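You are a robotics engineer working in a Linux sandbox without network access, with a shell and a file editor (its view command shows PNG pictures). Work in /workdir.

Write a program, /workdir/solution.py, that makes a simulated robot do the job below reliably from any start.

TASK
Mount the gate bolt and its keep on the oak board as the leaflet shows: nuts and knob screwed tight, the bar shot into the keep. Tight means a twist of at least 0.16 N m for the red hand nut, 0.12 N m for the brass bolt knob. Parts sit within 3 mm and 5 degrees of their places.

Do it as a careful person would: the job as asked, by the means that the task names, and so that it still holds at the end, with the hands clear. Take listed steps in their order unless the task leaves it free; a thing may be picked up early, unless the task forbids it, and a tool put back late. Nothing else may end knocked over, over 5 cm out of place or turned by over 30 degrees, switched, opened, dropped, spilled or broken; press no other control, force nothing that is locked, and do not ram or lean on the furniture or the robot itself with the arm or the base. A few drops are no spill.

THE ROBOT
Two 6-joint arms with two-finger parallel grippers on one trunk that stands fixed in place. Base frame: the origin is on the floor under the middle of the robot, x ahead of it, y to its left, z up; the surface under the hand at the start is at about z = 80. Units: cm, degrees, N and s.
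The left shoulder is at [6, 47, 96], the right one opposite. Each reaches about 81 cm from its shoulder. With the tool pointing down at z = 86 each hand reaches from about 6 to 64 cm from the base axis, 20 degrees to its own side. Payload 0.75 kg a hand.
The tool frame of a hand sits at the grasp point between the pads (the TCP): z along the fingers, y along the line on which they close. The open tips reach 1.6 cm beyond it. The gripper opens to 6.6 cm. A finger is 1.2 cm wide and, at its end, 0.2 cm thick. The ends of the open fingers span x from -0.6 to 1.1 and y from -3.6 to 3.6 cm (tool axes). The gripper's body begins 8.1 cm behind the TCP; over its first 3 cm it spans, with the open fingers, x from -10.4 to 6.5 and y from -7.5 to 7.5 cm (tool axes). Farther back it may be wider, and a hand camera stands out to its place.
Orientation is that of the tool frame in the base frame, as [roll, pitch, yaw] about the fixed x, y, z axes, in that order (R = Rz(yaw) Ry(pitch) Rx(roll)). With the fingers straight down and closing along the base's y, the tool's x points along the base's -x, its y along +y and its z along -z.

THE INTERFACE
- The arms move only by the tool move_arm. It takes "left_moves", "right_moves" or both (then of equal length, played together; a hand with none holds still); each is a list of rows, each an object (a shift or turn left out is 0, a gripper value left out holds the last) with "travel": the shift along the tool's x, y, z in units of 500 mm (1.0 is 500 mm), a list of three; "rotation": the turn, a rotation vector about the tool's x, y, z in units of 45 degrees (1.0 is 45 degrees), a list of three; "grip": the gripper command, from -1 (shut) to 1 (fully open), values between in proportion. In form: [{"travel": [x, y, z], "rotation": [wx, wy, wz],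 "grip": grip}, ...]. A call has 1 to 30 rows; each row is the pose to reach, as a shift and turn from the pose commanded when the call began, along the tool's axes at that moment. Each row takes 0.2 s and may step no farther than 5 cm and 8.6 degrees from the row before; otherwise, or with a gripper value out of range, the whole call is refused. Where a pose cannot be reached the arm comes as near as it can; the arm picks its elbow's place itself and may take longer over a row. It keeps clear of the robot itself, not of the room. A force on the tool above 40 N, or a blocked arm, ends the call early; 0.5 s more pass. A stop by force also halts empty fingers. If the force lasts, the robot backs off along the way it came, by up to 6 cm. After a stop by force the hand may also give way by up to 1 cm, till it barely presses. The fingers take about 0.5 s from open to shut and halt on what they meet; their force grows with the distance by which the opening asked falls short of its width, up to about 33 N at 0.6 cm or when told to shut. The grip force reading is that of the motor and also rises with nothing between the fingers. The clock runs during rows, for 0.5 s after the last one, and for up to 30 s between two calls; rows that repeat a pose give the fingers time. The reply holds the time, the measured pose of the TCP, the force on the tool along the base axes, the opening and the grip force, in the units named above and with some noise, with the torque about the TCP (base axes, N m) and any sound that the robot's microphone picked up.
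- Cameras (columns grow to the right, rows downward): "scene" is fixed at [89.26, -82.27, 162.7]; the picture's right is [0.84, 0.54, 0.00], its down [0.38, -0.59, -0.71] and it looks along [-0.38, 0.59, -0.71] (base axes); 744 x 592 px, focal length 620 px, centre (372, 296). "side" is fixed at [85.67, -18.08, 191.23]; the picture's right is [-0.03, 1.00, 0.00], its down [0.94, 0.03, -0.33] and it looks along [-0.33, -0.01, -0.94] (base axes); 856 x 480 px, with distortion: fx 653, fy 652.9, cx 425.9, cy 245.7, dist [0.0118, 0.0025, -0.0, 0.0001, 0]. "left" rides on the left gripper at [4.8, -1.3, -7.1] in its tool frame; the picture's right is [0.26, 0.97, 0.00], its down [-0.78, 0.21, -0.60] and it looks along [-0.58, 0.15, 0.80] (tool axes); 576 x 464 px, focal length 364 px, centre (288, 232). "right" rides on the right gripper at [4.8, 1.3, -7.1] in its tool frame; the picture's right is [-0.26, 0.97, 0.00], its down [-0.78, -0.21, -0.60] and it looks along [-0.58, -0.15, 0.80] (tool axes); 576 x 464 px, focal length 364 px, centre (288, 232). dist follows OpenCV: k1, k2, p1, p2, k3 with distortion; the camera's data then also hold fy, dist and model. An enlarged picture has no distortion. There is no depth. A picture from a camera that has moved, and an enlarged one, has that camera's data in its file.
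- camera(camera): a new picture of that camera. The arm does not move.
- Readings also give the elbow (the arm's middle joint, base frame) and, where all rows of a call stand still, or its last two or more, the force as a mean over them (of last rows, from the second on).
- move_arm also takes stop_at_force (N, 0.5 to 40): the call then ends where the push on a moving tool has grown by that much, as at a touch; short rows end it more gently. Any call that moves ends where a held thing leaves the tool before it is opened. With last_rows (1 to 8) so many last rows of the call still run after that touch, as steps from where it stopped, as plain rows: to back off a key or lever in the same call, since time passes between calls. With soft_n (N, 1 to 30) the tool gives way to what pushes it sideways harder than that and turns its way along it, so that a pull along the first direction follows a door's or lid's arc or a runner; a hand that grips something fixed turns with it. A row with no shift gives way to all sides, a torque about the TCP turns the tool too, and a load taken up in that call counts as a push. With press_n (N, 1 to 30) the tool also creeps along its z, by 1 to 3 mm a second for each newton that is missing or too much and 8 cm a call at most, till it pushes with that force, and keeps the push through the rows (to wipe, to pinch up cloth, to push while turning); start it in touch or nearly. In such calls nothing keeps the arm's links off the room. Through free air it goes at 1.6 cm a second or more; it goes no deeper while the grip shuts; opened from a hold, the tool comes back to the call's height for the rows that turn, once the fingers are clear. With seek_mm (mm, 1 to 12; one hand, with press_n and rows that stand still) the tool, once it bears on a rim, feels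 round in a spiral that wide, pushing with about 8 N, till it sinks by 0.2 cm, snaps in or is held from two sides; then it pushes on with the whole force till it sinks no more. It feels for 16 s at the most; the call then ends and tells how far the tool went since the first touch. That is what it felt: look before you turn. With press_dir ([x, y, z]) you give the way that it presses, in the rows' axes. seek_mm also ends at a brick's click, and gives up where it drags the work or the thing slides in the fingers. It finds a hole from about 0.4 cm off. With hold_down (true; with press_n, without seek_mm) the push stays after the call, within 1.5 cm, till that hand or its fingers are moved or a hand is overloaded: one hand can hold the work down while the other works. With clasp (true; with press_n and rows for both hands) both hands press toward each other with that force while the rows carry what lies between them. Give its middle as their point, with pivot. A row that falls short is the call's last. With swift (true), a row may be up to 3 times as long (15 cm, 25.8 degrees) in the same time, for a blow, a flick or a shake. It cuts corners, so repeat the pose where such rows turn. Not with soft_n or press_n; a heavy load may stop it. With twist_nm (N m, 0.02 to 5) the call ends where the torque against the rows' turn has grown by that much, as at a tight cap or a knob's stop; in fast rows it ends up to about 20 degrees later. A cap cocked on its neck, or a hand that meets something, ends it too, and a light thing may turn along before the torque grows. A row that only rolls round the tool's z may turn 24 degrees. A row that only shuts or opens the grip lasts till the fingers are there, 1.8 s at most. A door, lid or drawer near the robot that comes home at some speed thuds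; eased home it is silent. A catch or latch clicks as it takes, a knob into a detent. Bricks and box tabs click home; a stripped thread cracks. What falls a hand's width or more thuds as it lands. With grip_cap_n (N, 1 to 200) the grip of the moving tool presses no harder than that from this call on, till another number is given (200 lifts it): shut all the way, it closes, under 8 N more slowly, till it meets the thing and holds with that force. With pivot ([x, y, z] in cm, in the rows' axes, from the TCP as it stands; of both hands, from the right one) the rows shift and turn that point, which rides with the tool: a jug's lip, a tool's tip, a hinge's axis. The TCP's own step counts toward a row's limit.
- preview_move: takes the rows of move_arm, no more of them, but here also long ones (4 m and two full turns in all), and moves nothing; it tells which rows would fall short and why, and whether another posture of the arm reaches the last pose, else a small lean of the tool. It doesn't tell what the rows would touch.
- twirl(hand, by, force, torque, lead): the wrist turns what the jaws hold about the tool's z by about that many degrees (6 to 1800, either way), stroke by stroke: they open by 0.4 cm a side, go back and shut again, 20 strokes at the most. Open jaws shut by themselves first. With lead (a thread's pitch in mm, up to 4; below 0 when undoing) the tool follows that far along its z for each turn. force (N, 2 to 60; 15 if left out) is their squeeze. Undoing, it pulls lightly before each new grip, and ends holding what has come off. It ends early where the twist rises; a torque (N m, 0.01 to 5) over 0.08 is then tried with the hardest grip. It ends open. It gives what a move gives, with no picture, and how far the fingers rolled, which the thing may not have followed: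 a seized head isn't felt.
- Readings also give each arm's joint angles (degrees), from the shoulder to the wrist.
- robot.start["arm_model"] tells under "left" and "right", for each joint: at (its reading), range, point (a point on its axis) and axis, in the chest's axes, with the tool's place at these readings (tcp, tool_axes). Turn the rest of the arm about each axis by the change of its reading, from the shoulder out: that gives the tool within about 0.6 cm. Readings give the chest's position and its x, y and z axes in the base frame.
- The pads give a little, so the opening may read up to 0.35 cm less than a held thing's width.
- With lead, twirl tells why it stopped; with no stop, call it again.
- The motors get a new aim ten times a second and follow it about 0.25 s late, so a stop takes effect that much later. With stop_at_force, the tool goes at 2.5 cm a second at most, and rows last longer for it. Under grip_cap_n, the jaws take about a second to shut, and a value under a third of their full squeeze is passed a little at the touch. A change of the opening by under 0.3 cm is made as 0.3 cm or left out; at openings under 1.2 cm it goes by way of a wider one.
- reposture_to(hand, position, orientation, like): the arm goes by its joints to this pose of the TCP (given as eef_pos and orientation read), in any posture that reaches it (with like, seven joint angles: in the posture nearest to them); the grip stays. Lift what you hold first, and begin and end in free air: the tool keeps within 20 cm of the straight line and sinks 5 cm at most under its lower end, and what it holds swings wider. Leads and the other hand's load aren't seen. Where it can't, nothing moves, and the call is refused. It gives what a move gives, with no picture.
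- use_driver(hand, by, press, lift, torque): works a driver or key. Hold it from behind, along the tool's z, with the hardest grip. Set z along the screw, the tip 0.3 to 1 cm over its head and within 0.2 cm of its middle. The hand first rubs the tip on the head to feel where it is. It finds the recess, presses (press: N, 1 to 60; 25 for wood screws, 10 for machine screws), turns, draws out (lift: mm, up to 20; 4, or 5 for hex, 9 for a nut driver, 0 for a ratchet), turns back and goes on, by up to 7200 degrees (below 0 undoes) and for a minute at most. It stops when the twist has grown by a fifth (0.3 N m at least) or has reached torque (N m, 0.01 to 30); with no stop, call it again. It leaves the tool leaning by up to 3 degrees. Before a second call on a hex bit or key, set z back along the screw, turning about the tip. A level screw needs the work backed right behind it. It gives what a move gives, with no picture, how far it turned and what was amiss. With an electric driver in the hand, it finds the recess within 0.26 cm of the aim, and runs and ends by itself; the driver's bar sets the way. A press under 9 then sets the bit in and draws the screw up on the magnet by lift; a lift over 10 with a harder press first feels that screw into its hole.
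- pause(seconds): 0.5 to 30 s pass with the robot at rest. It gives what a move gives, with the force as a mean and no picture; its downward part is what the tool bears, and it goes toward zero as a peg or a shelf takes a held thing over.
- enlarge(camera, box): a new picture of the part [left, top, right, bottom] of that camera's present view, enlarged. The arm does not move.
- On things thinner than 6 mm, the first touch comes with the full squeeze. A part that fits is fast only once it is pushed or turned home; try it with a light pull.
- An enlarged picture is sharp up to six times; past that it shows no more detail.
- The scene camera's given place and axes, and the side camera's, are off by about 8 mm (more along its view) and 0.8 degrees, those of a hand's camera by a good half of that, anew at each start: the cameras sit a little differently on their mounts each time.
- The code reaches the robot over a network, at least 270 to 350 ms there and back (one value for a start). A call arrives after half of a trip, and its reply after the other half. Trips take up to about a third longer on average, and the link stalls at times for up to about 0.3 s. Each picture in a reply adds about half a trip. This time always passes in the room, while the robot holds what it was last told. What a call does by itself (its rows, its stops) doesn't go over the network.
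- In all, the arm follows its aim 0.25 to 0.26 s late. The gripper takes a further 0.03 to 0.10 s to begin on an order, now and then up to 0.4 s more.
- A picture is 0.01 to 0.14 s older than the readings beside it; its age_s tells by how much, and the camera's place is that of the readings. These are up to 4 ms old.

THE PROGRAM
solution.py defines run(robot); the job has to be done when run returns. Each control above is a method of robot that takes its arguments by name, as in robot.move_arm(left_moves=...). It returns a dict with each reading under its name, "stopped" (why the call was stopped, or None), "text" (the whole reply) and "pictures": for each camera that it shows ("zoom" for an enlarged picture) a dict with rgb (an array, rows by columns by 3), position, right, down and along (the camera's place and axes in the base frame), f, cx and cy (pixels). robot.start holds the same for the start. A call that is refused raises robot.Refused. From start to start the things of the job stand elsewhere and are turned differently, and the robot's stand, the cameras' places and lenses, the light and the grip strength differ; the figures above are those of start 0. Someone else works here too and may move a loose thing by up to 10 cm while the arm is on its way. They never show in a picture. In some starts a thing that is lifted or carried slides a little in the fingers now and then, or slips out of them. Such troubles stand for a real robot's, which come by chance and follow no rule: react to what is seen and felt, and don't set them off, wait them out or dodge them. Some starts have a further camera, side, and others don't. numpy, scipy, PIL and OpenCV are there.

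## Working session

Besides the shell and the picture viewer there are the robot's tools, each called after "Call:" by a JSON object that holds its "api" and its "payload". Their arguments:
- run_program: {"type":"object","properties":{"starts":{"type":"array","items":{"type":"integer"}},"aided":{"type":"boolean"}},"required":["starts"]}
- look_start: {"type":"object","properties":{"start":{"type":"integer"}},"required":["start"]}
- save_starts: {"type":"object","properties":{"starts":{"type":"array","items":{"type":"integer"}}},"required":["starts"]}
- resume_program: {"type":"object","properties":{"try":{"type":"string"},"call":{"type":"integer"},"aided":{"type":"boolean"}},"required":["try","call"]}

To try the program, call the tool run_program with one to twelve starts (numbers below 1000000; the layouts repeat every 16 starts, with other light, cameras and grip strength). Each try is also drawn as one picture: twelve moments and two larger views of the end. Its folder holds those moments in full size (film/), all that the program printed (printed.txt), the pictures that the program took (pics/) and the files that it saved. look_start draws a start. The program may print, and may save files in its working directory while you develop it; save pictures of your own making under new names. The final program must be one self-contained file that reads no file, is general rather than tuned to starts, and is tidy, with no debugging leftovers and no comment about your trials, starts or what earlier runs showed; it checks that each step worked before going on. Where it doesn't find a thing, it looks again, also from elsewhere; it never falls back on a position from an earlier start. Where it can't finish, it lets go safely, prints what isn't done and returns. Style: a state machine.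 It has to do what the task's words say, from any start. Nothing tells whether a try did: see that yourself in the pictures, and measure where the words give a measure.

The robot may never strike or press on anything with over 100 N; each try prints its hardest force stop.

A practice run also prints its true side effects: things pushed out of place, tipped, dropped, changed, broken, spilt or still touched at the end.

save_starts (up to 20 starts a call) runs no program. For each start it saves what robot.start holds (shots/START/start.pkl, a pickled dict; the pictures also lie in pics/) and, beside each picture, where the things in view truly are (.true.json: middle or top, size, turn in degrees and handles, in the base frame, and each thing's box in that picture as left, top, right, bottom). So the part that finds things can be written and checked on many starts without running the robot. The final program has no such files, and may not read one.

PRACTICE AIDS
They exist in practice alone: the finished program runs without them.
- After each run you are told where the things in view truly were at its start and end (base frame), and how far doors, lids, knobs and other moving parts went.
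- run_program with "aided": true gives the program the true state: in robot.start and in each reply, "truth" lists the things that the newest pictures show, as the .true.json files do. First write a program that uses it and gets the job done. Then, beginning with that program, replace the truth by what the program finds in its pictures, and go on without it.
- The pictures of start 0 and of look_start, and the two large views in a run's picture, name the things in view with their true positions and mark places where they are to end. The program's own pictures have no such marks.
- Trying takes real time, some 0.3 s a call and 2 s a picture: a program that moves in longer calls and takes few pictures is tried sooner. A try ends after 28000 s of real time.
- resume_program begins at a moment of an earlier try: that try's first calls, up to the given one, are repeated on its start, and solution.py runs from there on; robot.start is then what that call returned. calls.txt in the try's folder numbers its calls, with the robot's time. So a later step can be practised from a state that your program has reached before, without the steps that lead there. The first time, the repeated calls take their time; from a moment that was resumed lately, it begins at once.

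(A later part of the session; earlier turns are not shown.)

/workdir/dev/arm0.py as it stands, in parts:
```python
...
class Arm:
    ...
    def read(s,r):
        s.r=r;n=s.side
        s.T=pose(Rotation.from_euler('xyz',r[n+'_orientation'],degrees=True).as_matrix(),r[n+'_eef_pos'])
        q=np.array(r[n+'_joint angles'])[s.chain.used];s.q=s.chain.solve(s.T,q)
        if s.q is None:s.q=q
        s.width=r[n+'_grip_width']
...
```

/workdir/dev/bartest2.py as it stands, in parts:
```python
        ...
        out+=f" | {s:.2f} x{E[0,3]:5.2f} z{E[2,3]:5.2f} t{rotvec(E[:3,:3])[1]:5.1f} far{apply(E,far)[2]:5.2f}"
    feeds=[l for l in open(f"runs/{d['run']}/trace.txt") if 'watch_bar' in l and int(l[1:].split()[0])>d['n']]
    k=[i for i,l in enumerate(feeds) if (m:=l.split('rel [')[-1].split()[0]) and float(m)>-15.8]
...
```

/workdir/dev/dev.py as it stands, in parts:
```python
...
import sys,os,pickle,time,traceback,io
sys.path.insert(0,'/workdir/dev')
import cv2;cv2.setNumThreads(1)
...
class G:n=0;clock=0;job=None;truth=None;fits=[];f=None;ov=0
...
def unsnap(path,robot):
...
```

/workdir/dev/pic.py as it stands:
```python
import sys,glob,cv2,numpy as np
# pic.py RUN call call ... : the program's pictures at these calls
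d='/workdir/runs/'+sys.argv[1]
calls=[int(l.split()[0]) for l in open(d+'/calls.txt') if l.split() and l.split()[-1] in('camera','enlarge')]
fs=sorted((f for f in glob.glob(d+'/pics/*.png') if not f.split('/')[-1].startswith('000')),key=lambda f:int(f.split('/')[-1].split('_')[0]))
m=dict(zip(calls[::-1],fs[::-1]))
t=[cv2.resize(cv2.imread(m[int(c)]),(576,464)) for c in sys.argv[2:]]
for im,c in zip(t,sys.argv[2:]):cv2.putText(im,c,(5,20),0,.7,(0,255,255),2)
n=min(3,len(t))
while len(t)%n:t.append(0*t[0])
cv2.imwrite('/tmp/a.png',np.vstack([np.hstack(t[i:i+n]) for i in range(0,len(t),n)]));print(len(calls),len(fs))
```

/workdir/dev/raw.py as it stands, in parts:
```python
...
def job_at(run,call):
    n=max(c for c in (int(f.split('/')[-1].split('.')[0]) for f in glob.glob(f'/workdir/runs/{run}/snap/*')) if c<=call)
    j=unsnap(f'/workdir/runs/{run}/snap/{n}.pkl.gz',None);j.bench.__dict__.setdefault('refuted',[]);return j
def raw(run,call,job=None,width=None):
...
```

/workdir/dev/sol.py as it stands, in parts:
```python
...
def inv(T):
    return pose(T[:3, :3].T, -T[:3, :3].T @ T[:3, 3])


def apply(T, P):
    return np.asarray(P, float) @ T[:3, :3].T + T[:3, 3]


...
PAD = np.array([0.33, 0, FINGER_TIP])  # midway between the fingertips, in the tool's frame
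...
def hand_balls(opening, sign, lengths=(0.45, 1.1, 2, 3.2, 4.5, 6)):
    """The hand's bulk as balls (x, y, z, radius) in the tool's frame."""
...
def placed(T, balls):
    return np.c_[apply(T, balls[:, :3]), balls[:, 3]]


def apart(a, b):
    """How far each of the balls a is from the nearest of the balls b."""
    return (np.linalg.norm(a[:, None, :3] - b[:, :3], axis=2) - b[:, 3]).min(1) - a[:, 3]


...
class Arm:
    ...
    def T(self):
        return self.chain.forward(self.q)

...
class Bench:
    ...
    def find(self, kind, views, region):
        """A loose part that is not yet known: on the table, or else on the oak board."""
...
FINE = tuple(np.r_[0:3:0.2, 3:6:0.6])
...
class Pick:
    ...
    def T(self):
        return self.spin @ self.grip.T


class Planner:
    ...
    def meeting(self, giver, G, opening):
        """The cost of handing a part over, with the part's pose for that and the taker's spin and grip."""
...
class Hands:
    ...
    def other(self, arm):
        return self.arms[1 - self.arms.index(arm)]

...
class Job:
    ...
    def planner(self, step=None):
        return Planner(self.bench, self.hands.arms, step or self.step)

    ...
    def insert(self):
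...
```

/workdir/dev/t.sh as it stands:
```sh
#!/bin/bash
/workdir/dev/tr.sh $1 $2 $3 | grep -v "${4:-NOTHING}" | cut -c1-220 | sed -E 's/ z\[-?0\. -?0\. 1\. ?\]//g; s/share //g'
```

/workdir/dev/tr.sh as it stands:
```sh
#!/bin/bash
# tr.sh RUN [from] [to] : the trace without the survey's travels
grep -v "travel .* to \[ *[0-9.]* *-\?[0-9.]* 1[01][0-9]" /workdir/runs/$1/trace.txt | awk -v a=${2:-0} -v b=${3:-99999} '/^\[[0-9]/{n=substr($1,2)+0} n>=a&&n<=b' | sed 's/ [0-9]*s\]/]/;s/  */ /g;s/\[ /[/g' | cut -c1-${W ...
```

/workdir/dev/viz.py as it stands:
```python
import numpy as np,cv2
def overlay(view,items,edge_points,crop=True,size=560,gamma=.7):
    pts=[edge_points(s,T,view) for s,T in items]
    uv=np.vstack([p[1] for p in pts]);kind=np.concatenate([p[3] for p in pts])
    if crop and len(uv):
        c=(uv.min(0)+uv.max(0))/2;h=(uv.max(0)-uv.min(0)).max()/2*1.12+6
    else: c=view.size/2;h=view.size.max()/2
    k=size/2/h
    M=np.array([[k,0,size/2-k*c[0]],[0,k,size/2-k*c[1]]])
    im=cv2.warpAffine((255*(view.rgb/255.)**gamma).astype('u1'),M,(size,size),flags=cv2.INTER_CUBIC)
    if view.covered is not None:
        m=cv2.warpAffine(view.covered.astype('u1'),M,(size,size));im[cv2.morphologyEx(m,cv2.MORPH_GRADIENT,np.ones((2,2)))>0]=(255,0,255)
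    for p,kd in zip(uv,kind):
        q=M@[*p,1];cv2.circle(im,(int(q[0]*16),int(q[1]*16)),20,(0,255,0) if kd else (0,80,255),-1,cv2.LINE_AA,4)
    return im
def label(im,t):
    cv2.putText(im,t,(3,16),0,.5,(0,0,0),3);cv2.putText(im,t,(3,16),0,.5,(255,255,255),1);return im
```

```bash
cd /workdir; cat > /tmp/meet.py <<'E'
import sys;sys.path.insert(0,'/workdir/dev')
from dev import *
import glob,re
for run in sorted(glob.glob('runs/04[2]_*')+glob.glob('runs/039_*')+glob.glob('runs/038_*')):
    tr=open(run+'/trace.txt').read()
    for m in re.finditer(r'\[(\d+) \d+s\] ===== HAND_OVER bar',tr):
        n=m.group(1)
        job=unsnap(f'{run}/snap/{n}.pkl.gz',None)
        g=job.arm;t=job.hands.other(g);G=inv(g.held.T)
        cost,mt=job.planner().meeting(g,G,g.grip.opening)
        place,take=mt
        giving=placed(G,hand_balls(g.grip.opening,g.sign,FINE));shut=placed(G,hand_balls(1.3,g.sign,FINE))
        balls=placed(take.T,hand_balls(take.grip.opening,t.sign,FINE))
        nxt=tr[m.end():];nxt=nxt[:nxt.find('=====')]
        print(run[5:],n,'giver x %.2f'%apply(G,PAD)[0],'dir',G[:3,2].round(2),'taker x %.2f'%apply(take.T,PAD)[0],take.T[:3,2].round(2),'gap open %.2f shut %.2f'%(apart(balls,giving).min(),apart(balls,shut).min()),'cost %.1f'%cost,'FAIL' if 'PRINT' in nxt else 'ok')
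E
python /tmp/meet.py; python dev/pic.py 042_start69 61 2>&1 | tail -1; sed -n 60,68p runs/042_start69/calls.txt | cut -c1-250
```

```text
038_start55 617 giver x 2.16 dir [-0.24 -0.97  0.  ] taker x -1.20 [ 0.17  0.   -0.98] gap open 1.38 shut 1.63 cost 1.7 ok
038_start59 681 giver x 2.25 dir [-0.26  0.97 -0.  ] taker x -1.20 [ 0.  0. -1.] gap open 1.31 shut 1.70 cost 2.5 FAIL
038_start59 752 giver x -2.33 dir [ 0.23 -0.97  0.  ] taker x 1.20 [ 0.  0. -1.] gap open 1.25 shut 1.60 cost 3.1 ok
038_start62 626 giver x 3.23 dir [-0.27 -0.96 -0.  ] taker x -1.20 [ 0.  0. -1.] gap open 1.56 shut 1.97 cost 1.5 FAIL
039_start68 613 giver x 2.25 dir [-0.  1. -0.] taker x -1.20 [ 0.17  0.   -0.98] gap open 1.14 shut 1.40 cost 3.7 ok
039_start73 610 giver x -2.34 dir [ 0.24 -0.97  0.  ] taker x 1.20 [ 0.  0. -1.] gap open 1.35 shut 1.70 cost 3.3 FAIL
042_start75 871 giver x 2.33 dir [-0.44  0.9  -0.  ] taker x -1.20 [-0.17  0.   -0.98] gap open 1.20 shut 1.69 cost 4.1 ok
042_start82 762 giver x 2.42 dir [-0.44  0.9  -0.  ] taker x 1.20 [ 0.34 -0.   -0.94] gap open 1.08 shut 0.92 cost 8.5 ok
042_start84 625 giver x 1.15 dir [-0.01  1.   -0.  ] taker x 1.20 [ 0.34 -0.   -0.94] gap open 0.88 shut 0.31 cost 4.3 FAIL
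042_start84 706 giver x -2.24 dir [-0.01 -1.    0.  ] taker x -1.20 [ 0.  0. -1.] gap open 0.74 shut 0.56 cost 4.0 FAIL
042_start84 787 giver x -2.29 dir [ 0.25 -0.97  0.  ] taker x 1.20 [ 0.  0. -1.] gap open 1.35 shut 1.69 cost 2.0 ok
042_start88 752 giver x -2.62 dir [-0.22 -0.98 -0.  ] taker x -1.20 [ 0.  0. -1.] gap open 0.77 shut 0.64 cost 10.3 ok
042_start89 1005 giver x -2.27 dir [ 0.26 -0.97  0.  ] taker x 1.20 [ 0.  0. -1.] gap open 1.35 shut 1.69 cost 4.0 ok
321 321
60 128.6 s move_arm
61 128.9 s enlarge
62 131.1 s move_arm
63 133.4 s move_arm
64 134.8 s move_arm
65 136.1 s move_arm
66 137.2 s move_arm
67 138.9 s move_arm
68 140.1 s move_arm
```

View /workdir/runs/042_start69/film.png

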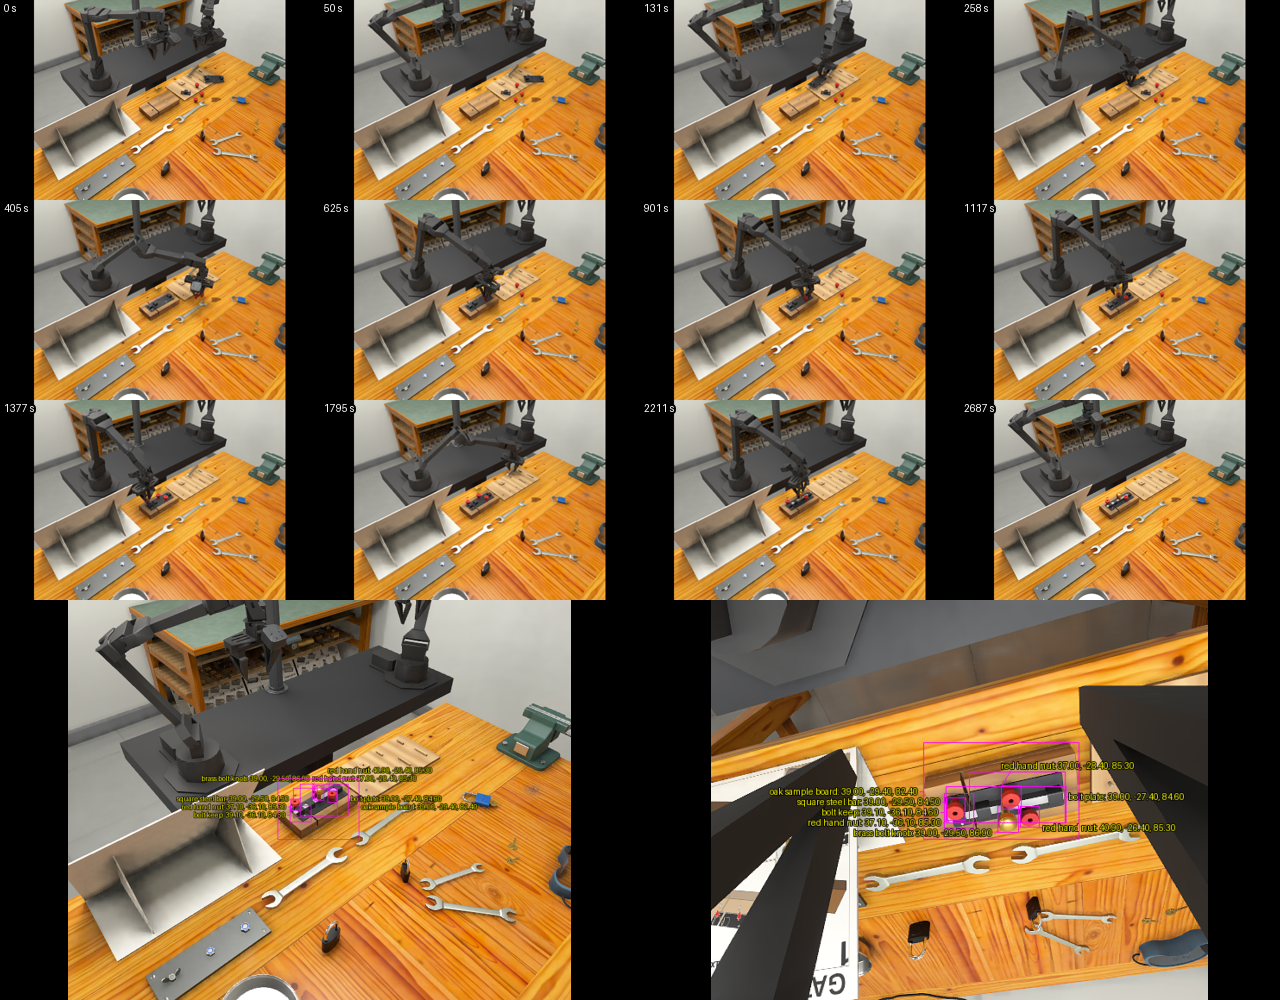

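```bash
cd /workdir; dev/t.sh 042_start76 345 365 | cut -c1-190; echo; dev/t.sh 042_start76 1075 1100 | cut -c1-190; echo;  dev/t.sh 042_start76 1240 1266 | cut -c1-190; echo; dev/t.sh 042_start82 762 850 | cut -c1-190 | grep -v "^ "
```

```text
[346] close_in miss [0. 0.11 0.05 -0.01 -0.21 0.12] w2.28
[347] STOP stopped in row 12 (right hand): the torque grew by the amount asked; the commanded pose is now the measured one
[347] wind True 325 twist -0.157 q5 -85
[349] ===== RESTORE nut 1 cpu 87
[352] travel right to [45.77 -6.43 90.15] lean 2 miss [0.02 0.08 0.2 ] q [46. 49. 43. -2. 87. -1.]
[354] sight_oak 0.57 d[-0.14 0.03 -0.1 ] [-1.63 -0.88 -0.57] [43.73 -9.58 83. ] z[-0. 0.02 1. ] yaw-93.3
[354] refit nut 1 0.82 d[0.17 -0.09 0.19] [1.59 0.45 0.01] [-2.92 1.88 0.5 ] z[0.03 0. 1. ] yaw-0.0
[359] settle 0.067 miss [-0.06 -0.01 0.49 -0.08 -0.13 0.26]
[362] close_in miss [0.02 0.1 0.24 0.22 -0.15 -0.11] w2.24
[362] PRINT nut 1, restore: the right arm cannot reach that far
[362] ===== RECOVER nut 1 cpu 88

[1078] settle 0.085 miss [-0.06 -0.06 0.02 -0.23 -0.14 -0.2 ]
[1081] sight_held 0.80 d[0.16 0.4 -0.05] [3.83 -2.39 -0.06] w2.38 nominal [1.32 0.08 4.8 ]
[1081] lower -0.38 part-goal [-0.04 -0.51 1.1 -7.77 -0.56 -0.05] entry 0.72
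[1083] travel right to [44.52 -7.89 92.37] lean 13 miss [0.33 -0.05 0.36] q [42. 37. 62. 11. 74. -62.]
[1085] sight_oak 0.69 d[-0.02 0.02 0.01] [0.22 0.51 0.4 ] [44.54 -8.11 83.5 ] yaw-93.4
[1085] refit bar 0.87 d[-0.17 -0. 0. ] [0. -0. -0.29] [-0.17 0.01 1. ] yaw-0.7
[1085] sight_marks 0.77 [0. 0.] 0.05 | 0.87 [0. -0.] -0.25
[1087] sight_held 0.77 d[-0.41 -0.56 0.09] [-10.41 6.32 -0.08] w2.38 nominal [1.31 0.08 4.84]
[1089] sight_marks 0.75 [0.03 -0.01] 0.35 | 0.91 [-0. -0.] -0.16
[1094] settle 0.085 miss [-0.08 0.02 -0.06 0.08 -0.41 -0.02]
[1097] sight_held 0.80 d[-0.3 -0.25 -0.16] [-1.87 2.34 -0.03] w2.38 nominal [2.67 0.14 4.32]
[1097] lower -0.27 part-goal [0.22 -1.22 0.99 -20.22 -3.66 -0.26] entry 0.72
[1098] PRINT knob, seat: the knob has tipped in the fingers
[1098] ===== RECOVER knob cpu 283

[1240] sight_held 0.74 d[-0.9 0.41 0.14] [5.19 13.55 -0.02] w2.35 nominal [1.48 0.08 5.11]
[1242] sight_held 0.80 d[0.34 -0.05 -0.02] [-1.54 -4.55 0.02] w2.35 nominal [1.54 0.07 5.14]
[1242] lower -0.19 part-goal [-0.07 -0.03 0.91 -1.22 -0.11 0.11] entry 0.72
[1243] wind False 110 twist -0.042 q5 69
[1245] sight_marks 0.62 [-0.14 -0.03] 0.73 | 0.56 [-0.1 0. ] -0.13
[1248] sight_move [-0.05 -0.11 0.09] of [-0.1 -0.07 0.53] shares [0.65, 0.65, 0.65]
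[1248] is_fast False
[1250] travel right to [44.55 -8.55 92.65] lean 21 miss [0.22 0.12 0.17] q [38. 33. 70. 20. 68. -67.]
[1252] sight_oak 0.69 d[0.28 0.05 -0.13] [0.54 -0.15 -0.56] [44.49 -8.43 83.27] z[-0.01 0. 1. ] yaw-93.2
[1252] refit bar 0.53 d[0.01 0. 0.01] [-0. -0. -0.14] [0. 0.01 1.02] yaw-0.9
[1252] sight_marks 0.69 [-0. -0.] -0.01 | 0.51 [0. 0.] -0.15
[1254] sight_held 0.77 d[-0. 0.08 0.1 ] [0.01 -0.62 0.01] w2.35 nominal [1.53 0.07 5.03]
[1256] sight_marks 0.68 [-0. -0.02] 0.09 | 0.46 [-0. 0.] -0.43
[1259] settle 0.062 miss [-0.06 -0.01 -0.05 -0.26 -0.04 0.37]
[1262] sight_held 0.79 d[-0.55 0.28 -0.03] [3.71 9.33 -0.03] w2.35 nominal [1.76 0.07 5.02]
[1264] sight_held 0.79 d[-1.2 0.52 0.23] [7.17 18.7 -0.06] w2.35 nominal [1.91 0.07 4.93]
[1264] lower -0.2 part-goal [-0.05 -0.06 0.92 -2.04 -0.44 0.05] entry 0.72
[1265] PRINT knob, seat: the knob has tipped in the fingers
[1265] ===== RECOVER knob cpu 325

[762] sight_held 0.66 d[-0.96 -0.55 -0. ] [-0.09 0.21 2.35] w1.26 nominal [2.71 -0. 2.22]
[762] ===== HAND_OVER bar cpu 128
[763] travel left to [37. 4. 91.] lean 65 miss [-0.33 -0.63 0.24] q [38. 25. 109. 97. 45. 126.]
[764] sight_held 0.70 d[0.6 0.25 0.03] [-0.18 0.4 -1.87] w1.26 nominal [2.68 0. 2.28]
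[765] travel right to [39.65 -1.39 96.29] lean 35 miss [0.3 0.24 0.64] q [45. 29. 75. 31. 57. 56.]
[766] identify bar 0.74 d[0.03 0.29 -0.44] [0.06 -0.76 -0.84]
[772] settle 0.080 miss [0.07 -0.23 0.22 0.1 -0.01 -0.16]
[775] close_in miss [0.09 -0.12 0.06 0.04 -0.41 -0. ] w1.26
[775] grasp 0.59 d[-0.01 -0.01 0.07] [0.04 0.63 0.1 ] w1.26
[779] sight_held 0.87 d[0.48 -0. 0.18] [0.02 -0.73 -0.05] w1.26 nominal [-0.81 -0.01 0.77]
[779] ===== INSERT bar cpu 129
[780] travel right to [34.86 -2.37 91.57] lean 20 miss [-0.36 -0.12 -0.3 ] q [52. 28. 80. 16. 57. 132.]
[782] sight_oak 0.78 d[0.03 -0.11 -0.07] [-0.47 -0.09 0.2 ] [42.1 -10.51 83.49] yaw-87.2
[782] PRINT bar, insert: the right arm cannot reach that far
[782] ===== RECOVER bar cpu 131
[786] travel right to [53.1 -8.5 84.65] lean 20 miss [0.1 -0.25 0.1 ] q [35. 50. 54. 16. 62. 129.]
[787] sight_held 0.77 d[-0.02 -0. 0.06] [-0.01 0.41 -0.06] w1.26 nominal [-0.77 -0. 0.72]
[792] ===== SURVEY bar cpu 131
[833] measure_joints [414, 611] [array([0.46, 0.57, -0.41, -2.18, 1.29, -1.29]), array([1.1 , 0.17, -0.24, -3.45, 0.42, -1.61])]
[833] survey missed [] oak [42.46 -10.33 83.54] yaw-87.3 
[833] ===== PLAN bar cpu 156
[833] fetch right carry cost 16.7 thing [53.55 -8.76 80.67] yaw79.6 spot [36. 10. 81.55]
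[833] ===== PICK bar cpu 156
[834] travel right to [51.63 -10.76 87.63] lean 23 miss [0.22 -0.03 1.17] q [37. 38. 74. 7. 47. -49.]
[835] identify bar 0.72 d[-0.43 0.06 -0.06] [-0.01 0.07 0.21]
[842] settle 0.090 miss [-0.11 -0.18 0.28 -0.31 0.58 -0.03]
[844] close_in miss [0.06 0.02 0.15 0.18 -0.31 0.17] w1.29
[844] grasp 0.44 d[0.58 0.09 0.2 ] [-0.01 -2.56 1.07] w1.29
[846] sight_held 0.70 d[0.02 -0. 0.05] [-0.05 -0.06 0.14] w1.29 nominal [0.17 -0. 1.32]
[846] ===== RELAY bar cpu 157
[846] travel right to [36.14 9.75 85.85] lean 20 miss [-16.94 19.09 1.45] q [37. 43. 69. 7. 46. -48.]
[846] PRINT bar, relay: the right arm cannot reach that far
[846] ===== RECOVER bar cpu 157
[850] travel right to [52.95 -8.28 84.95] lean 20 miss [-0.04 0.07 -0.31] q [35. 49. 54. 15. 63. -50.]
```

```bash
cd /workdir; dev/t.sh 042_start88 770 925 | cut -c1-190 | head -50; dev/t.sh 042_start76 476 480 | cut -c1-160; grep -A7 "survey missed" runs/042_start76/trace.txt | grep -E "missed|bar " | cut -c1-150; sed -n '1,/^class Bench/p' dev/src/50_find.py
```

```text
[775] settle 0.339 miss [0.29 -0.23 -0.01 0.51 0.51 -0.27]
[776] close_in miss [0.05 -0.26 -0.15 0.32 0.59 -0.23] w1.25
[776] grasp 0.42 d[-0.29 0.01 -0.06] [0.01 0.1 -0.13] w1.25
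[780] sight_held 0.66 d[0.37 0.07 -0.09] [-0.01 0.67 0.33] w1.25 nominal [-0.29 0.07 1.48]
[780] ===== INSERT bar cpu 127
[782] travel right to [44.23 -16.41 90.75] lean 0 miss [-1.15 1.33 -0.23] q [37. 30. 76. 0. 74. 128.]
[784] sight_oak 0.70 d[0.14 0.08 0.03] [-0.52 -0.34 0.32] [48.62 -24.68 83.7 ] yaw-88.1
[786] sight_held 0.79 d[-0.21 0.06 -0.12] [-0.03 -2.51 0.27] w1.25 nominal [-0.4 0.05 1.61]
[787] STOP stopped in row 6 (right hand): the held thing left the tool; the commanded pose is now the measured one
[787] PRINT bar, insert: the right arm stopped in row 6 (right hand): the held thing left the tool; the commanded pose is now the measured one
[787] ===== RECOVER bar cpu 129
[791] ===== SURVEY bar cpu 129
[833] measure_joints [497, 664] [array([-0.44, -0.27, 0.19, -0.78, 0.1 , -0.9 ]), array([-1.13, -0.39, 0.14, 2.64, -0.77, 3.52])]
[833] survey missed ['bar'] oak [49.43 -24.9 83.61] z[-0.01 0.01 1. ] yaw-88.3 
 knob [39.41 -0.56 80.93] z[-0.92 -0.39 0.04] yaw-157.2
[833] ===== PLAN bar cpu 155
[833] fetch None
[833] PRINT bar, plan: the bar is not found
[833] ===== RECOVER bar cpu 155
[837] ===== SURVEY bar cpu 155
[877] measure_joints [182, 272] [array([0. , -0.38, 0.09, -0.19, 0.95, -0.84]), array([0. , -0.36, 0.24, 2.78, -0.29, 3.76])]
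[877] survey missed ['bar'] oak [48.24 -24.64 83.54] z[0.01 -0. 1. ] yaw-88.4 
 knob [37.57 -0.82 82.05] z[-0.93 -0.34 0.16] yaw-159.9
[877] ===== PLAN bar cpu 177
[877] fetch None
[877] PRINT bar, plan: the bar is not found
[877] ===== RECOVER bar cpu 177
[881] ===== SURVEY bar cpu 177
[921] measure_joints [420, 568] [array([-0.26, -0.39, 0.38, -0.49, 0.2 , -0.76]), array([-0.89, -0.07, -0.17, 2.63, -0.45, 3.61])]
[921] survey missed [] oak [48.96 -24.77 83.59] yaw-88.3 
 bar [48.77 -8.12 82.98] z[-0.01 0.19 0.98] yaw89.2 
 knob [39.15 -0.55 80.74] z[-0.91 -0.41 0.07] yaw-155.9
[921] ===== PLAN bar cpu 200
[921] fetch right mount cost 4.7 thing [48.77 -8.12 82.98] z[-0.01 0.19 0.98] yaw89.2 spot None
[921] ===== PICK bar cpu 200
[922] travel right to [48.68 -8.49 90.01] lean 9 miss [0.12 0.25 1.21] q [40. 46. 52. 7. 77. 129.]
[923] identify bar 0.81 d[-1.04 0.34 -0.16] [0.08 0.76 0.06]
[477] measure_joints [62, 403] [array([0. , -0.16, -0.05, -2.77, 1.32, -0.52]), array([0. , 0.01, -0.06, 4.67, -0.08, -0.41])]
[477] survey missed ['bar'] oak [43.53 -10.53 83.5 ] z[0.02 0. 1. ] yaw-93.5 
 nut [31.21 29.52 80.09] yaw0.0 
 nut [31.9 -13.29 80.61] z[0.17 0.94 0.28] yaw79.8 
 knob [30.29 18.93 80.75] z[0.18 -0.97 0.17] yaw-79.2
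[477] ===== PLAN nut 1 cpu 142
[477] ===== SCREW nut 1 cpu 142
[480] travel right to [45.45 -7.74 90.58] lean 1 miss [0.25 0.1 1.04] q [45. 48. 46. 1. 88. -167.]
[48 78s] survey missed [] oak [ 45.72 -10.36  83.64] z[-0.01 -0.    1.  ] yaw-90.0 
      bar [54.66  2.94 80.63] z[-0.   -0.01  1.  ] yaw92.0 
[183 349s] survey missed [] oak [44.85 -8.67 83.36] z[-0.   -0.01  1.  ] yaw-89.8 
      bar [54.11  2.82 80.54] z[-0.   -0.02  1.  ] yaw92.6 
[407 815s] survey missed [] oak [43.76 -9.57 83.42] z[ 0. -0.  1.] yaw-92.4 
      bar [54.01  2.91 80.62] z[-0.  0.  1.] yaw91.2 
[477 973s] survey missed ['bar'] oak [ 43.53 -10.53  83.5 ] z[0.02 0.   1.  ] yaw-93.5 
[936 1944s] survey missed [] oak [43.74 -6.98 83.61] z[ 0. -0.  1.] yaw-94.0 
      bar [54.1   3.02 80.77] z[-0.   -0.01  1.  ] yaw91.9 
[936 1944s] ===== PLAN bar cpu 225
[936 1944s] ===== PICK bar cpu 225
[938 1971s] identify bar share 0.95 d[ 0.37  0.18 -0.08] [ 0.   -0.49 -0.62]
[1148 2368s] survey missed [] oak [44.68 -8.29 83.43] z[-0.01 -0.    1.  ] yaw-93.1 
[1315 2694s] survey missed [] oak [44.88 -8.35 83.54] z[-0.01 -0.    1.  ] yaw-93.5 
[1503 3137s] survey missed [] oak [44.26 -8.99 83.58] z[ 0.01 -0.01  1.  ] yaw-94.2 
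[1579 3290s] survey missed [] oak [44.69 -8.07 83.6 ] z[ 0. -0.  1.] yaw-93.2 


# ---------------------------------------------------------------- finding things

def box(lo, hi, T=np.eye(4)):
    """A box as the pose of its middle and its half sizes."""
    return T @ shift(np.add(lo, hi) / 2), np.subtract(hi, lo) / 2


def rod(radius, lo, hi):
    return box((-radius, -radius, lo), (radius, radius, hi))


BOX_CORNERS = np.array(list(itertools.product((-1, 1), repeat=3)))
ROD_CORNERS = np.array([rot(yaw * Z) @ [1.03, 0, z] for yaw in range(0, 360, 30) for z in (-1, 1)])


def corners(boxes, T=np.eye(4), signs=BOX_CORNERS):
    return np.vstack([apply(T @ middle, signs * half) for middle, half in boxes])


def fitting_boxes(half, guides):
    return [box((-half, -2.9, 0), (half, 2.9, SHEET))] + [
        box((x - 1, -GUIDE_OUT, 0), (x + 1, GUIDE_OUT, GUIDE_TOP)) for x in guides]


@dataclass(eq=False)
class Kind:
    """What a thing looks like, and how it is searched for."""
    name: str
    shape: Shape
    boxes: list
    colour: str
    rests: list  # the poses in which it may lie on a level, the usual one first
    height: float  # at which its outline is seen from above
    yaws: range
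    scale: float  # of the search, in points a cm
    sigma: tuple
    sure: float  # the share of its edges that has to be found
    weight: float = 0.0
    detailed: Shape = None  # its shape once it is known which way up it is

    def __post_init__(self):
        self.detailed = self.detailed or self.shape


ABOUT = [np.eye(4), turn(180 * Z)]
OAK = Kind("oak board", oak_board(), [box((-10.5, -5, -OAK_TOP), (10.5, 5, 0))], "pale",
           [shift(0, 0, OAK_TOP) @ T for T in ABOUT], OAK_TOP, range(0, 180, 4), 3, (1, 1, 0.3, 0.3, 0.3, 3), 0.5)
TRAY = Kind("parts board", parts_board(),
            [box((-16.5, -8.5, -0.9), (16.5, 8.5, 0))] + [box(*stand) for stand in TRAY_STANDS], "pale",
            [shift(0, 0, 0.9) @ T for T in ABOUT], 0.9, range(0, 180, 3), 2, (1, 1, 0.01, 0.01, 0.01, 3), 0.45)
LEAFLET = Kind("leaflet", leaflet(),
               [box((-21, 0, 0), (21, 0.4, LEAFLET_PANEL), pose(LEAFLET_SLOPE, (0, -9.65, 0))),
                box((-21, -9.65, 0), (21, 9.65, 0.3))], "bright",
               [np.eye(4)], 0.2, range(-120, -59, 4), 1.5, (3, 3, 0.1, 0.2, 0.2, 4), 0.55)
PLATE = Kind("bolt plate", fitting(6.5, (-5, 5), ((-1, 2), (1, -2))), fitting_boxes(6.5, (-5, 5)), "black",
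             [shift(0, 0, 1.1), shift(0, 0, 0.2)], 1.5, range(0, 180, 6), 4, (1, 1, 1, 9, 9, 4), 0.62, 2.1)
KEEP = Kind("keep", fitting(1.5, (0,), ((0, 2), (0, -2))), fitting_boxes(1.5, (0,)), "black",
            [shift(0, 0, 0.9), shift(0, 0, 0.1)], 1.3, range(0, 180, 10), 5, (1, 1, 1, 12, 12, 6), 0.62, 0.6)
BAR = Kind("bar", steel_bar(False), [box((-8.5, -0.65, -0.65), (8.5, 0.65, 0.65))], "bright",
           [shift(0, 0, 0.8), shift(0, 0, 1.9)], 1.8, range(0, 180, 3), 5, (1, 1, 1, 0.1, 6, 3), 0.62, 2.2,
           steel_bar(True))
NUT = Kind("nut", hand_nut(), [rod(0.65, 0, 1.8), rod(1.19, 1.8, 2.8)], "red",
           [shift(0, 0, 0.4), shift(0, 0, 3.2) @ turn(180 * X)]
           + [turn(yaw * Z) @ shift(-1.7, 0, 1.0) @ turn(73 * Y) for yaw in range(0, 360, 45)],
           2.4, range(1), 5, (1, 1, 1, 5, 0.2, 0.01), 0.6)
KNOB = Kind("knob", knob(), [rod(0.3, 0, 0.7), rod(0.55, 0.7, 3.2), rod(1.25, 3.2, 4.7)], "brass",
            [shift(-3, 0, 1.3) @ turn(90 * Y), shift(-3, 0, 0.7) @ turn(76 * Y)], 1.3, range(0, 360, 10), 6,
            (0.6, 1, 1, 6, 2, 0.01), 0.37, 0.7)
KNOB_ON_HEAD = replace(KNOB, boxes=KNOB.boxes[:2], rests=[shift(0, 0, 4.8) @ turn(180 * X)], height=4.1,
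                       yaws=range(1), sigma=(1, 1, 0.4, 2, 2, 0.01))


@dataclass(eq=False)
class Thing:
    kind: Kind
    T: np.ndarray

    @property
    def corners(self):
        return corners(self.kind.boxes, self.T)

    @property
    def middle(self):
        return (self.corners.min(0) + self.corners.max(0)) / 2

    @property
    def boxes(self):
        return [(self.T @ middle, half) for middle, half in self.kind.boxes]


CLOSE_SPANS = 0.5, 0.35, 0.25, 0.16, 0.1


def edge_field(image):
    """Edges as vectors of twice their angle, so that it doesn't count which side is the brighter one."""
    g = cv2.Sobel(image, -1, 1, 0) + 1j * cv2.Sobel(image, -1, 0, 1)
    return (g * g).reshape(*image.shape[:2], -1).sum(2)


def colour_map(view, colour):
    """How well each pixel of a picture matches a named colour; light is judged against the wood in it."""
    if not view.colours:
        R, G, B = np.moveaxis(cv2.GaussianBlur(view.rgb.astype("f4"), (0, 0), 0.7), 2, 0)
        warm, red = (R - B) / (R + B + 20), ramp((R - G) / (R + G + 20), 0.22, 0.32) * ramp(B / (G + 1), 0.6, 0.8)
        light, grey = G / np.median(np.r_[G[warm > 0.25], 150]), ramp(np.abs(warm), 0.2, 0.1)
        golden = cv2.erode(ramp(warm, 0.12, 0.22) * ramp(G / (R + 1), 0.55, 0.65), np.ones((3, 3)))
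        glinting = ramp(np.sqrt(np.abs(edge_field(np.log(G + 40)))), 0.2, 0.9)
        maps = dict(black=grey * ramp(light, 1.1, 0.7), bright=grey * ramp(light, 0.55, 0.8), red=red,
                    pale=ramp(warm, 0.12, 0.18) * ramp(warm, 0.4, 0.32), brass=golden * glinting,
                    table=ramp(warm, 0.2, 0.3) * (1 - red))
        view.colours = {name: (255 * value).astype("u1") for name, value in maps.items()}
    return view.colours[colour]


def plan_view(views, colour, grid):
    """The colour and the edges of all pictures on one level grid; steep, near pictures count most."""
    total, shade, edges = np.full(grid.shape[:2], 1e-3), 0, 0
    for view in views:
        uv = np.clip(view.project(grid), -5, 5000).astype("f4")
        height = view.T[2, 3] - grid[0, 0, 2]
        weight = (height / np.linalg.norm(grid - view.T[:3, 3], axis=2)) ** 8 * (30 / height) ** 2
        weight *= cv2.erode(view.shows(grid).astype("u1"), np.ones((3, 3)))
        field = edge_field(np.log(view.sample(uv) + 60))
        total, edges = total + weight, edges + weight * field / (np.abs(field) + 0.6)
        shade = shade + weight * cv2.remap(colour_map(view, colour), uv, None, cv2.INTER_LINEAR) / 255
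    return (shade / total).astype("f4"), edges / total


def footprint(boxes, T, scale, margin=1.5):
    """The boxes at that pose as seen from above: a square mask round the origin."""
    half = int((np.linalg.norm(corners(boxes, T)[:, :2], axis=1).max() + margin) * scale)
    mask = np.zeros((2 * half + 1,) * 2, "u1")
    for part in boxes:
        outline = corners([part], T)[:, :2] * scale + half
        cv2.fillConvexPoly(mask, cv2.convexHull((16 * outline).astype("i4")), 255, cv2.LINE_AA, 4)
    return cv2.erode(mask, np.ones((2, 2))).astype("f4") / 255


def under(boxes, grid, margin):
    """Which points of a level grid lie under or over these boxes."""
    mask = np.zeros(grid.shape[:2], "u1")
    scale = 1 / (grid[0, 1, 0] - grid[0, 0, 0])
    for middle, half in boxes:
        outline = (corners([(middle, half + margin)])[:, :2] - grid[0, 0, :2]) * scale
        cv2.fillConvexPoly(mask, cv2.convexHull((16 * outline).astype("i4")), 1, shift=4)
    return mask > 0


def likely_places(kind, views, region, level, count, taken=()):
    """Where a thing's outline best matches the view from above: poses on that level, with their scores."""
    grid = level_grid(*region, level + kind.height, kind.scale)
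    shade, edges = plan_view(views, kind.colour, grid)
    scores = []
    for yaw in kind.yaws:
        body = footprint(kind.boxes, turn(yaw * Z) @ kind.rests[0], kind.scale)
        rim = cv2.dilate(body, np.ones((2 * int(max(2, kind.scale)) + 1,) * 2)) - body
        outline = edge_field(cv2.GaussianBlur(body, (0, 0), 0.6))
        outline /= np.abs(outline).sum()
        layers = (shade, body / body.sum() - 0.7 * rim / rim.sum()), (edges.real, outline.real), (
            edges.imag, outline.imag)
        scores.append(sum(cv2.filter2D(image.astype("f4"), -1, pattern, borderType=cv2.BORDER_CONSTANT)
                          for image, pattern in layers))
    score, best = np.max(scores, 0), np.argmax(scores, 0)
    score[under(taken, grid, 0.1)] = -1
    places = []
    for _ in range(count):
        at = np.unravel_index(score.argmax(), score.shape)
        if score[at] > 0.3:
            places.append((pose(rot(kind.yaws[best[at]] * Z), (*grid[at][:2], level)), score[at]))
        score[np.linalg.norm(grid - grid[at], axis=2) < 2.0] = -1
    return places


def examine(kind, T, views, shape=None):
    """Fits a thing to the pictures that show it best; its share is judged in each of them by itself."""
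    P = corners(kind.boxes, T)
    worth = [view.shows(P).mean() ** 2 * view.f / np.linalg.norm(P.mean(0) - view.T[:3, 3]) ** 2 for view in views]
    sights = [(shape or kind.shape, views[i]) for i in np.argsort(worth)[::-1][:4] if worth[i] > 0.2 * max(worth)]
    T, _ = fit(sights, T, kind.sigma, np.array([1.0, 0.7, 0.5, 0.35, 0.25]) * kind.sigma[1])
    shares = [fit([sight], T, np.minimum(kind.sigma, [0.2] * 3 + [1] * 3), (0.3, 0.2))[1] for sight in sights]
    return T, np.mean(shares or [0])


def identify(kind, poses, views):
    """The best fit from these starting poses; the first of them has the benefit of the doubt."""
    tries = [examine(kind, T, views) for T in poses]
    return tries[np.argmax([share - 0.03 * bool(i) for i, (_, share) in enumerate(tries)])]


def fit_close(kind, views, T, sigma, spans, frame=np.eye(4)):
    """Fits a part to close pictures. These may show only one end of the bar, so it is fitted from several starts
    along its length, with and without its hole, and the fit that accounts for the most edges counts."""
    def from_start(shape, x):
        A, share = fit([(shape, view) for view in views], T @ shift(x, 0, 0), sigma, spans, frame=frame)
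        return (A, share), (share - 0.45) * sum(edge_points(shape, A, view)[4].sum() for view in views) - abs(x)

    starts = itertools.product((BAR.shape, BAR.detailed), 0.8 * np.arange(-3, 4)) if kind is BAR else [(kind.shape, 0)]
    return surest(itertools.starmap(from_start, starts))[0]


def recognise(kind, poses, view):
    """Finds a part in one close picture, at one of these poses or a little beside the first."""
    near = fit([(kind.shape, view)], poses[0], kind.sigma, CLOSE_SPANS[2:4])
    T, share = surest([identify(kind, poses, [view]), near])
    if share < kind.sure:
        beside = [shift(way * axis) @ poses[0] for axis in view.T[:3, :2].T for way in (-1.2, 1.2)]
        other, its_share = identify(kind, beside, [view])
        T, share = (other, its_share) if its_share > share + 0.08 else (T, share)
    return fit_close(BAR, [view], T, BAR.sigma, CLOSE_SPANS[:4]) if kind is BAR else (T, share)


def search(kind, views, region, level, taken=(), count=3):
    """Poses in which a thing may lie in a region, each with a measure of how well the pictures bear it out."""
    found = []
    for place, score in likely_places(kind, views, region, level, count, taken):
        T, share = identify(kind, [place @ rest for rest in kind.rests], views)
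        if share > kind.sure:
            found.append((T, score + share))
    return found


UNSEEN = 0.15


def hole_depth(bar, views):
    """How much darker than all round it the darkest spot on the bar's z face is; UNSEEN if no picture shows it."""
    face = np.stack([*np.meshgrid(np.linspace(-3, 3, 61), np.linspace(-0.7, 0.7, 15)), np.full((15, 61), 0.65)], -1)
    middle, ring = apply(bar, face[7, 20:41]), [np.round(5 * rot(a * Z)[0, :2]).astype(int) for a in range(0, 360, 45)]
    dips, weights = [UNSEEN], [1.0]
    for view in views:
        to_eye = view.T[:3, 3] - middle[10]
        size = unit(to_eye) @ bar[:3, 2] * view.f / np.linalg.norm(to_eye)
        if size > 3 and view.shows(middle).all():
            P = apply(fit([(BAR.shape, view)], bar, (0.01, 0.3, 0.3, 0.1, 1, 1), (0.4, 0.25))[0], face)
            light = cv2.blur(view.sample(view.project(P))[..., 1], (2, 2)) + 10
            rim = np.min([np.roll(light, step, (0, 1)) for step in ring], 0)
            dips.append(((1 - light / rim) * view.shows(P))[5:10, 5:-5].max())
            weights.append(min(size, 12) ** 2 / 9)
    return np.average(dips, weights=weights)


def hole_up(bar, views):
    """The bar's pose, rolled so that its z comes out of the face with the hole."""
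    return max((bar @ turn(90 * quarter * X) for quarter in range(4)), key=lambda T: hole_depth(T, views))


class Bench:
```

```bash
cd /workdir; cat dev/knobfind.py dev/raw.py dev/fetchtest.py; cat dev/src/40_calib.py | sed -n '/^def measure_joints/,$p'
```

```text
import sys;sys.path.insert(0,'/workdir/dev')
from raw import *
import dev,re
G.f=open('/dev/null','w')
def survey_views(run,end):
    job=job_at(run,end);fs=files(run);views=[]
    cs=sorted(c for c in fs if end-48<c<=end and 'zoom' not in fs[c] and 'scene' not in fs[c])
    start=max(int(m[1]) for l in open(f'/workdir/runs/{run}/trace.txt') if (m:=re.match(r'\[(\d+) \d+s\] ===== (SURVEY|CALIB)',l)) and int(m[1])<end)
    for c in cs:
        if c>start:
            a=job.hands.arms['left' in fs[c]];v=raw(run,c,job);a.width=6.6;views.append(pose_view(v,a))
    return job,views
if __name__=='__main__':
  ims=[]
  for a in sys.argv[1:]:
    run,end=a.split(':');run=run if '_' in run else '037_start'+run;job,views=survey_views(run,int(end));B=job.bench
    region=(B.front-3,-50),(70,54);out=[]
    for level,reg,taken in((TABLE,region,B.oak.boxes+B.leaflet.boxes),(TABLE+OAK_TOP,(B.oak.corners[:,:2].min(0)-4,B.oak.corners[:,:2].max(0)+4),[])):
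        for place,score in likely_places(KNOB,views,reg,level,4,taken):
            T,share=dev.IDF(KNOB,[place@r for r in KNOB.rests],views);out.append((share,score,level,T))
    print(a,len(views),' | '.join(f'{s:.2f} {sc:.2f} {Thing(KNOB,T).middle.round(1)} {T[2,2]:.1f}' for s,sc,l,T in sorted(out,key=lambda o:-o[0])[:3]))
    T=max(out,key=lambda o:o[0])[3];P=corners(KNOB.boxes,T)
    v=max(views,key=lambda v:v.shows(P).mean()**2/np.linalg.norm(P.mean(0)-v.T[:3,3]))
    ims.append(label(overlay(v,[(KNOB.shape,T)],edge_points,size=300),a))
  sheet(ims,5)
import sys;sys.path.insert(0,'/workdir/dev')
import glob,json,functools
from dev import *
@functools.cache
def files(run):
    d='/workdir/runs/'+run
    calls=[int(l.split()[0]) for l in open(d+'/calls.txt') if l.split() and l.split()[-1] in('camera','enlarge')]
    fs=sorted((f for f in glob.glob(d+'/pics/*.png') if not f.split('/')[-1].startswith('000')),key=lambda f:int(f.split('/')[-1].split('_')[0]))
    return dict(zip(calls[::-1],fs[::-1]))
def job_at(run,call):
    n=max(c for c in (int(f.split('/')[-1].split('.')[0]) for f in glob.glob(f'/workdir/runs/{run}/snap/*')) if c<=call)
    j=unsnap(f'/workdir/runs/{run}/snap/{n}.pkl.gz',None);j.bench.__dict__.setdefault('refuted',[]);return j
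def raw(run,call,job=None,width=None):
    """the view at that call, with its pose as the program had it"""
    f=files(run)[call];p=json.load(open(f[:-4]+'.json'));p['rgb']=cv2.imread(f)[...,::-1].copy();v=View(p)
    job=job or job_at(run,call)
    for l in open(f'/workdir/runs/{run}/moves.txt'):
        if int(l.split()[0])<call:
            job.hands.arms[l.split()[2]=='l'].width=float(l.split(' w')[1].split()[0])
    best=None
    for a in job.hands.arms:
        T=v.given@inv(a.given_mount);q=a.chain.solve(T,-5)
        if q is not None and (best is None or abs(q[0]-45)<best[0]):best=(abs(q[0]-45),a,a.chain.polished(T,q))
    if best is None:return v
    return v
def pose_view(v,a):
    T=v.given@inv(a.given_mount);a.read=a.chain.polished(T,a.chain.solve(T,-5))
    v.T,v.arm,v.read,v.width=a.T@a.mount,a,a.read,a.width;a.mask_fingers(v);return v
def sheet(ims,n=4,out='/tmp/a.png'):
    ims=list(ims)
    while len(ims)%n:ims.append(0*ims[0])
    cv2.imwrite(out,np.vstack([np.hstack(ims[i:i+n]) for i in range(0,len(ims),n)])[...,::-1])
import sys;sys.path.insert(0,'/workdir/dev')
from raw import *
G.f=open('/dev/null','w')
for run,call in(('037_start52',95),('037_start57',621)):
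    j=job_at(run,call);pl=j.planner();th=[t for t in j.bench.loose if t.kind is j.step.kind][0]
    t=time.time();p=pl.fetch([th]);print(run,p and (p.arm.side,p.grip.use,round(p.cost,1),p.grip.width,p.grip.opening,round(angle((th.T@p.T)[:3,2],-Z)),p.spot is not None and p.spot[:3,3]),time.time()-t)
def measure_joints(arms, views):
    """Finds the joints' offsets that bring all pictures of the table into agreement."""
    matches = table_matches(views)
    first, second = matches[:, :2].T.astype(int)
    sigma = np.r_[np.tile([0.7, 1.0, 1.0, 2.5, 2.5, 2.0], len(arms)),
                  np.tile([0.1, 0.15, 0.15, 0.3, 0.3, 0.3], len(views))]

    def cameras(x):
        offsets, play = np.split(x.reshape(-1, 6), [len(arms)])
        return np.array([view.arm.chain.forward(view.read + offsets[arms.index(view.arm)] + extra) @ view.arm.mount
                         for view, extra in zip(views, play)])

    def misfit(x):
        C = cameras(x)
        d = np.einsum("nij,nj->ni", C[first, :3, :3], matches[:, 2:5])
        P = C[first, :3, 3] + d * ((TABLE - C[first, 2, 3]) / d[:, 2])[:, None]
        Q = np.einsum("nji,nj->ni", C[second, :3, :3], P - C[second, :3, 3])
        return ((Q[:, :2] / Q[:, 2:] - matches[:, 5:7]) * views[0].f).ravel()

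    x = np.zeros(len(sigma))
    for tolerance in (30, 10, 4, 2, 1, 1):
        r = misfit(x)
        J = np.stack([(misfit(x + 1e-3 * e) - r) / 1e-3 for e in np.eye(len(x))], 1)
        w = 1 / (1 + (r / tolerance) ** 2)
        x -= np.linalg.solve(J.T @ (J * w[:, None]) + np.diag(sigma ** -2), J.T @ (w * r) + x / sigma ** 2)
    for arm, offsets in zip(arms, x.reshape(-1, 6)):
        arm.offsets = offsets.copy()
    for view, T in zip(views, cameras(x)):
        view.T = T
    good = np.abs(misfit(x)).reshape(-1, 2).max(1) < 1.5
    return [sum(views[i].arm is arm or views[j].arm is arm for i, j in zip(first[good], second[good]))
            for arm in arms]
```

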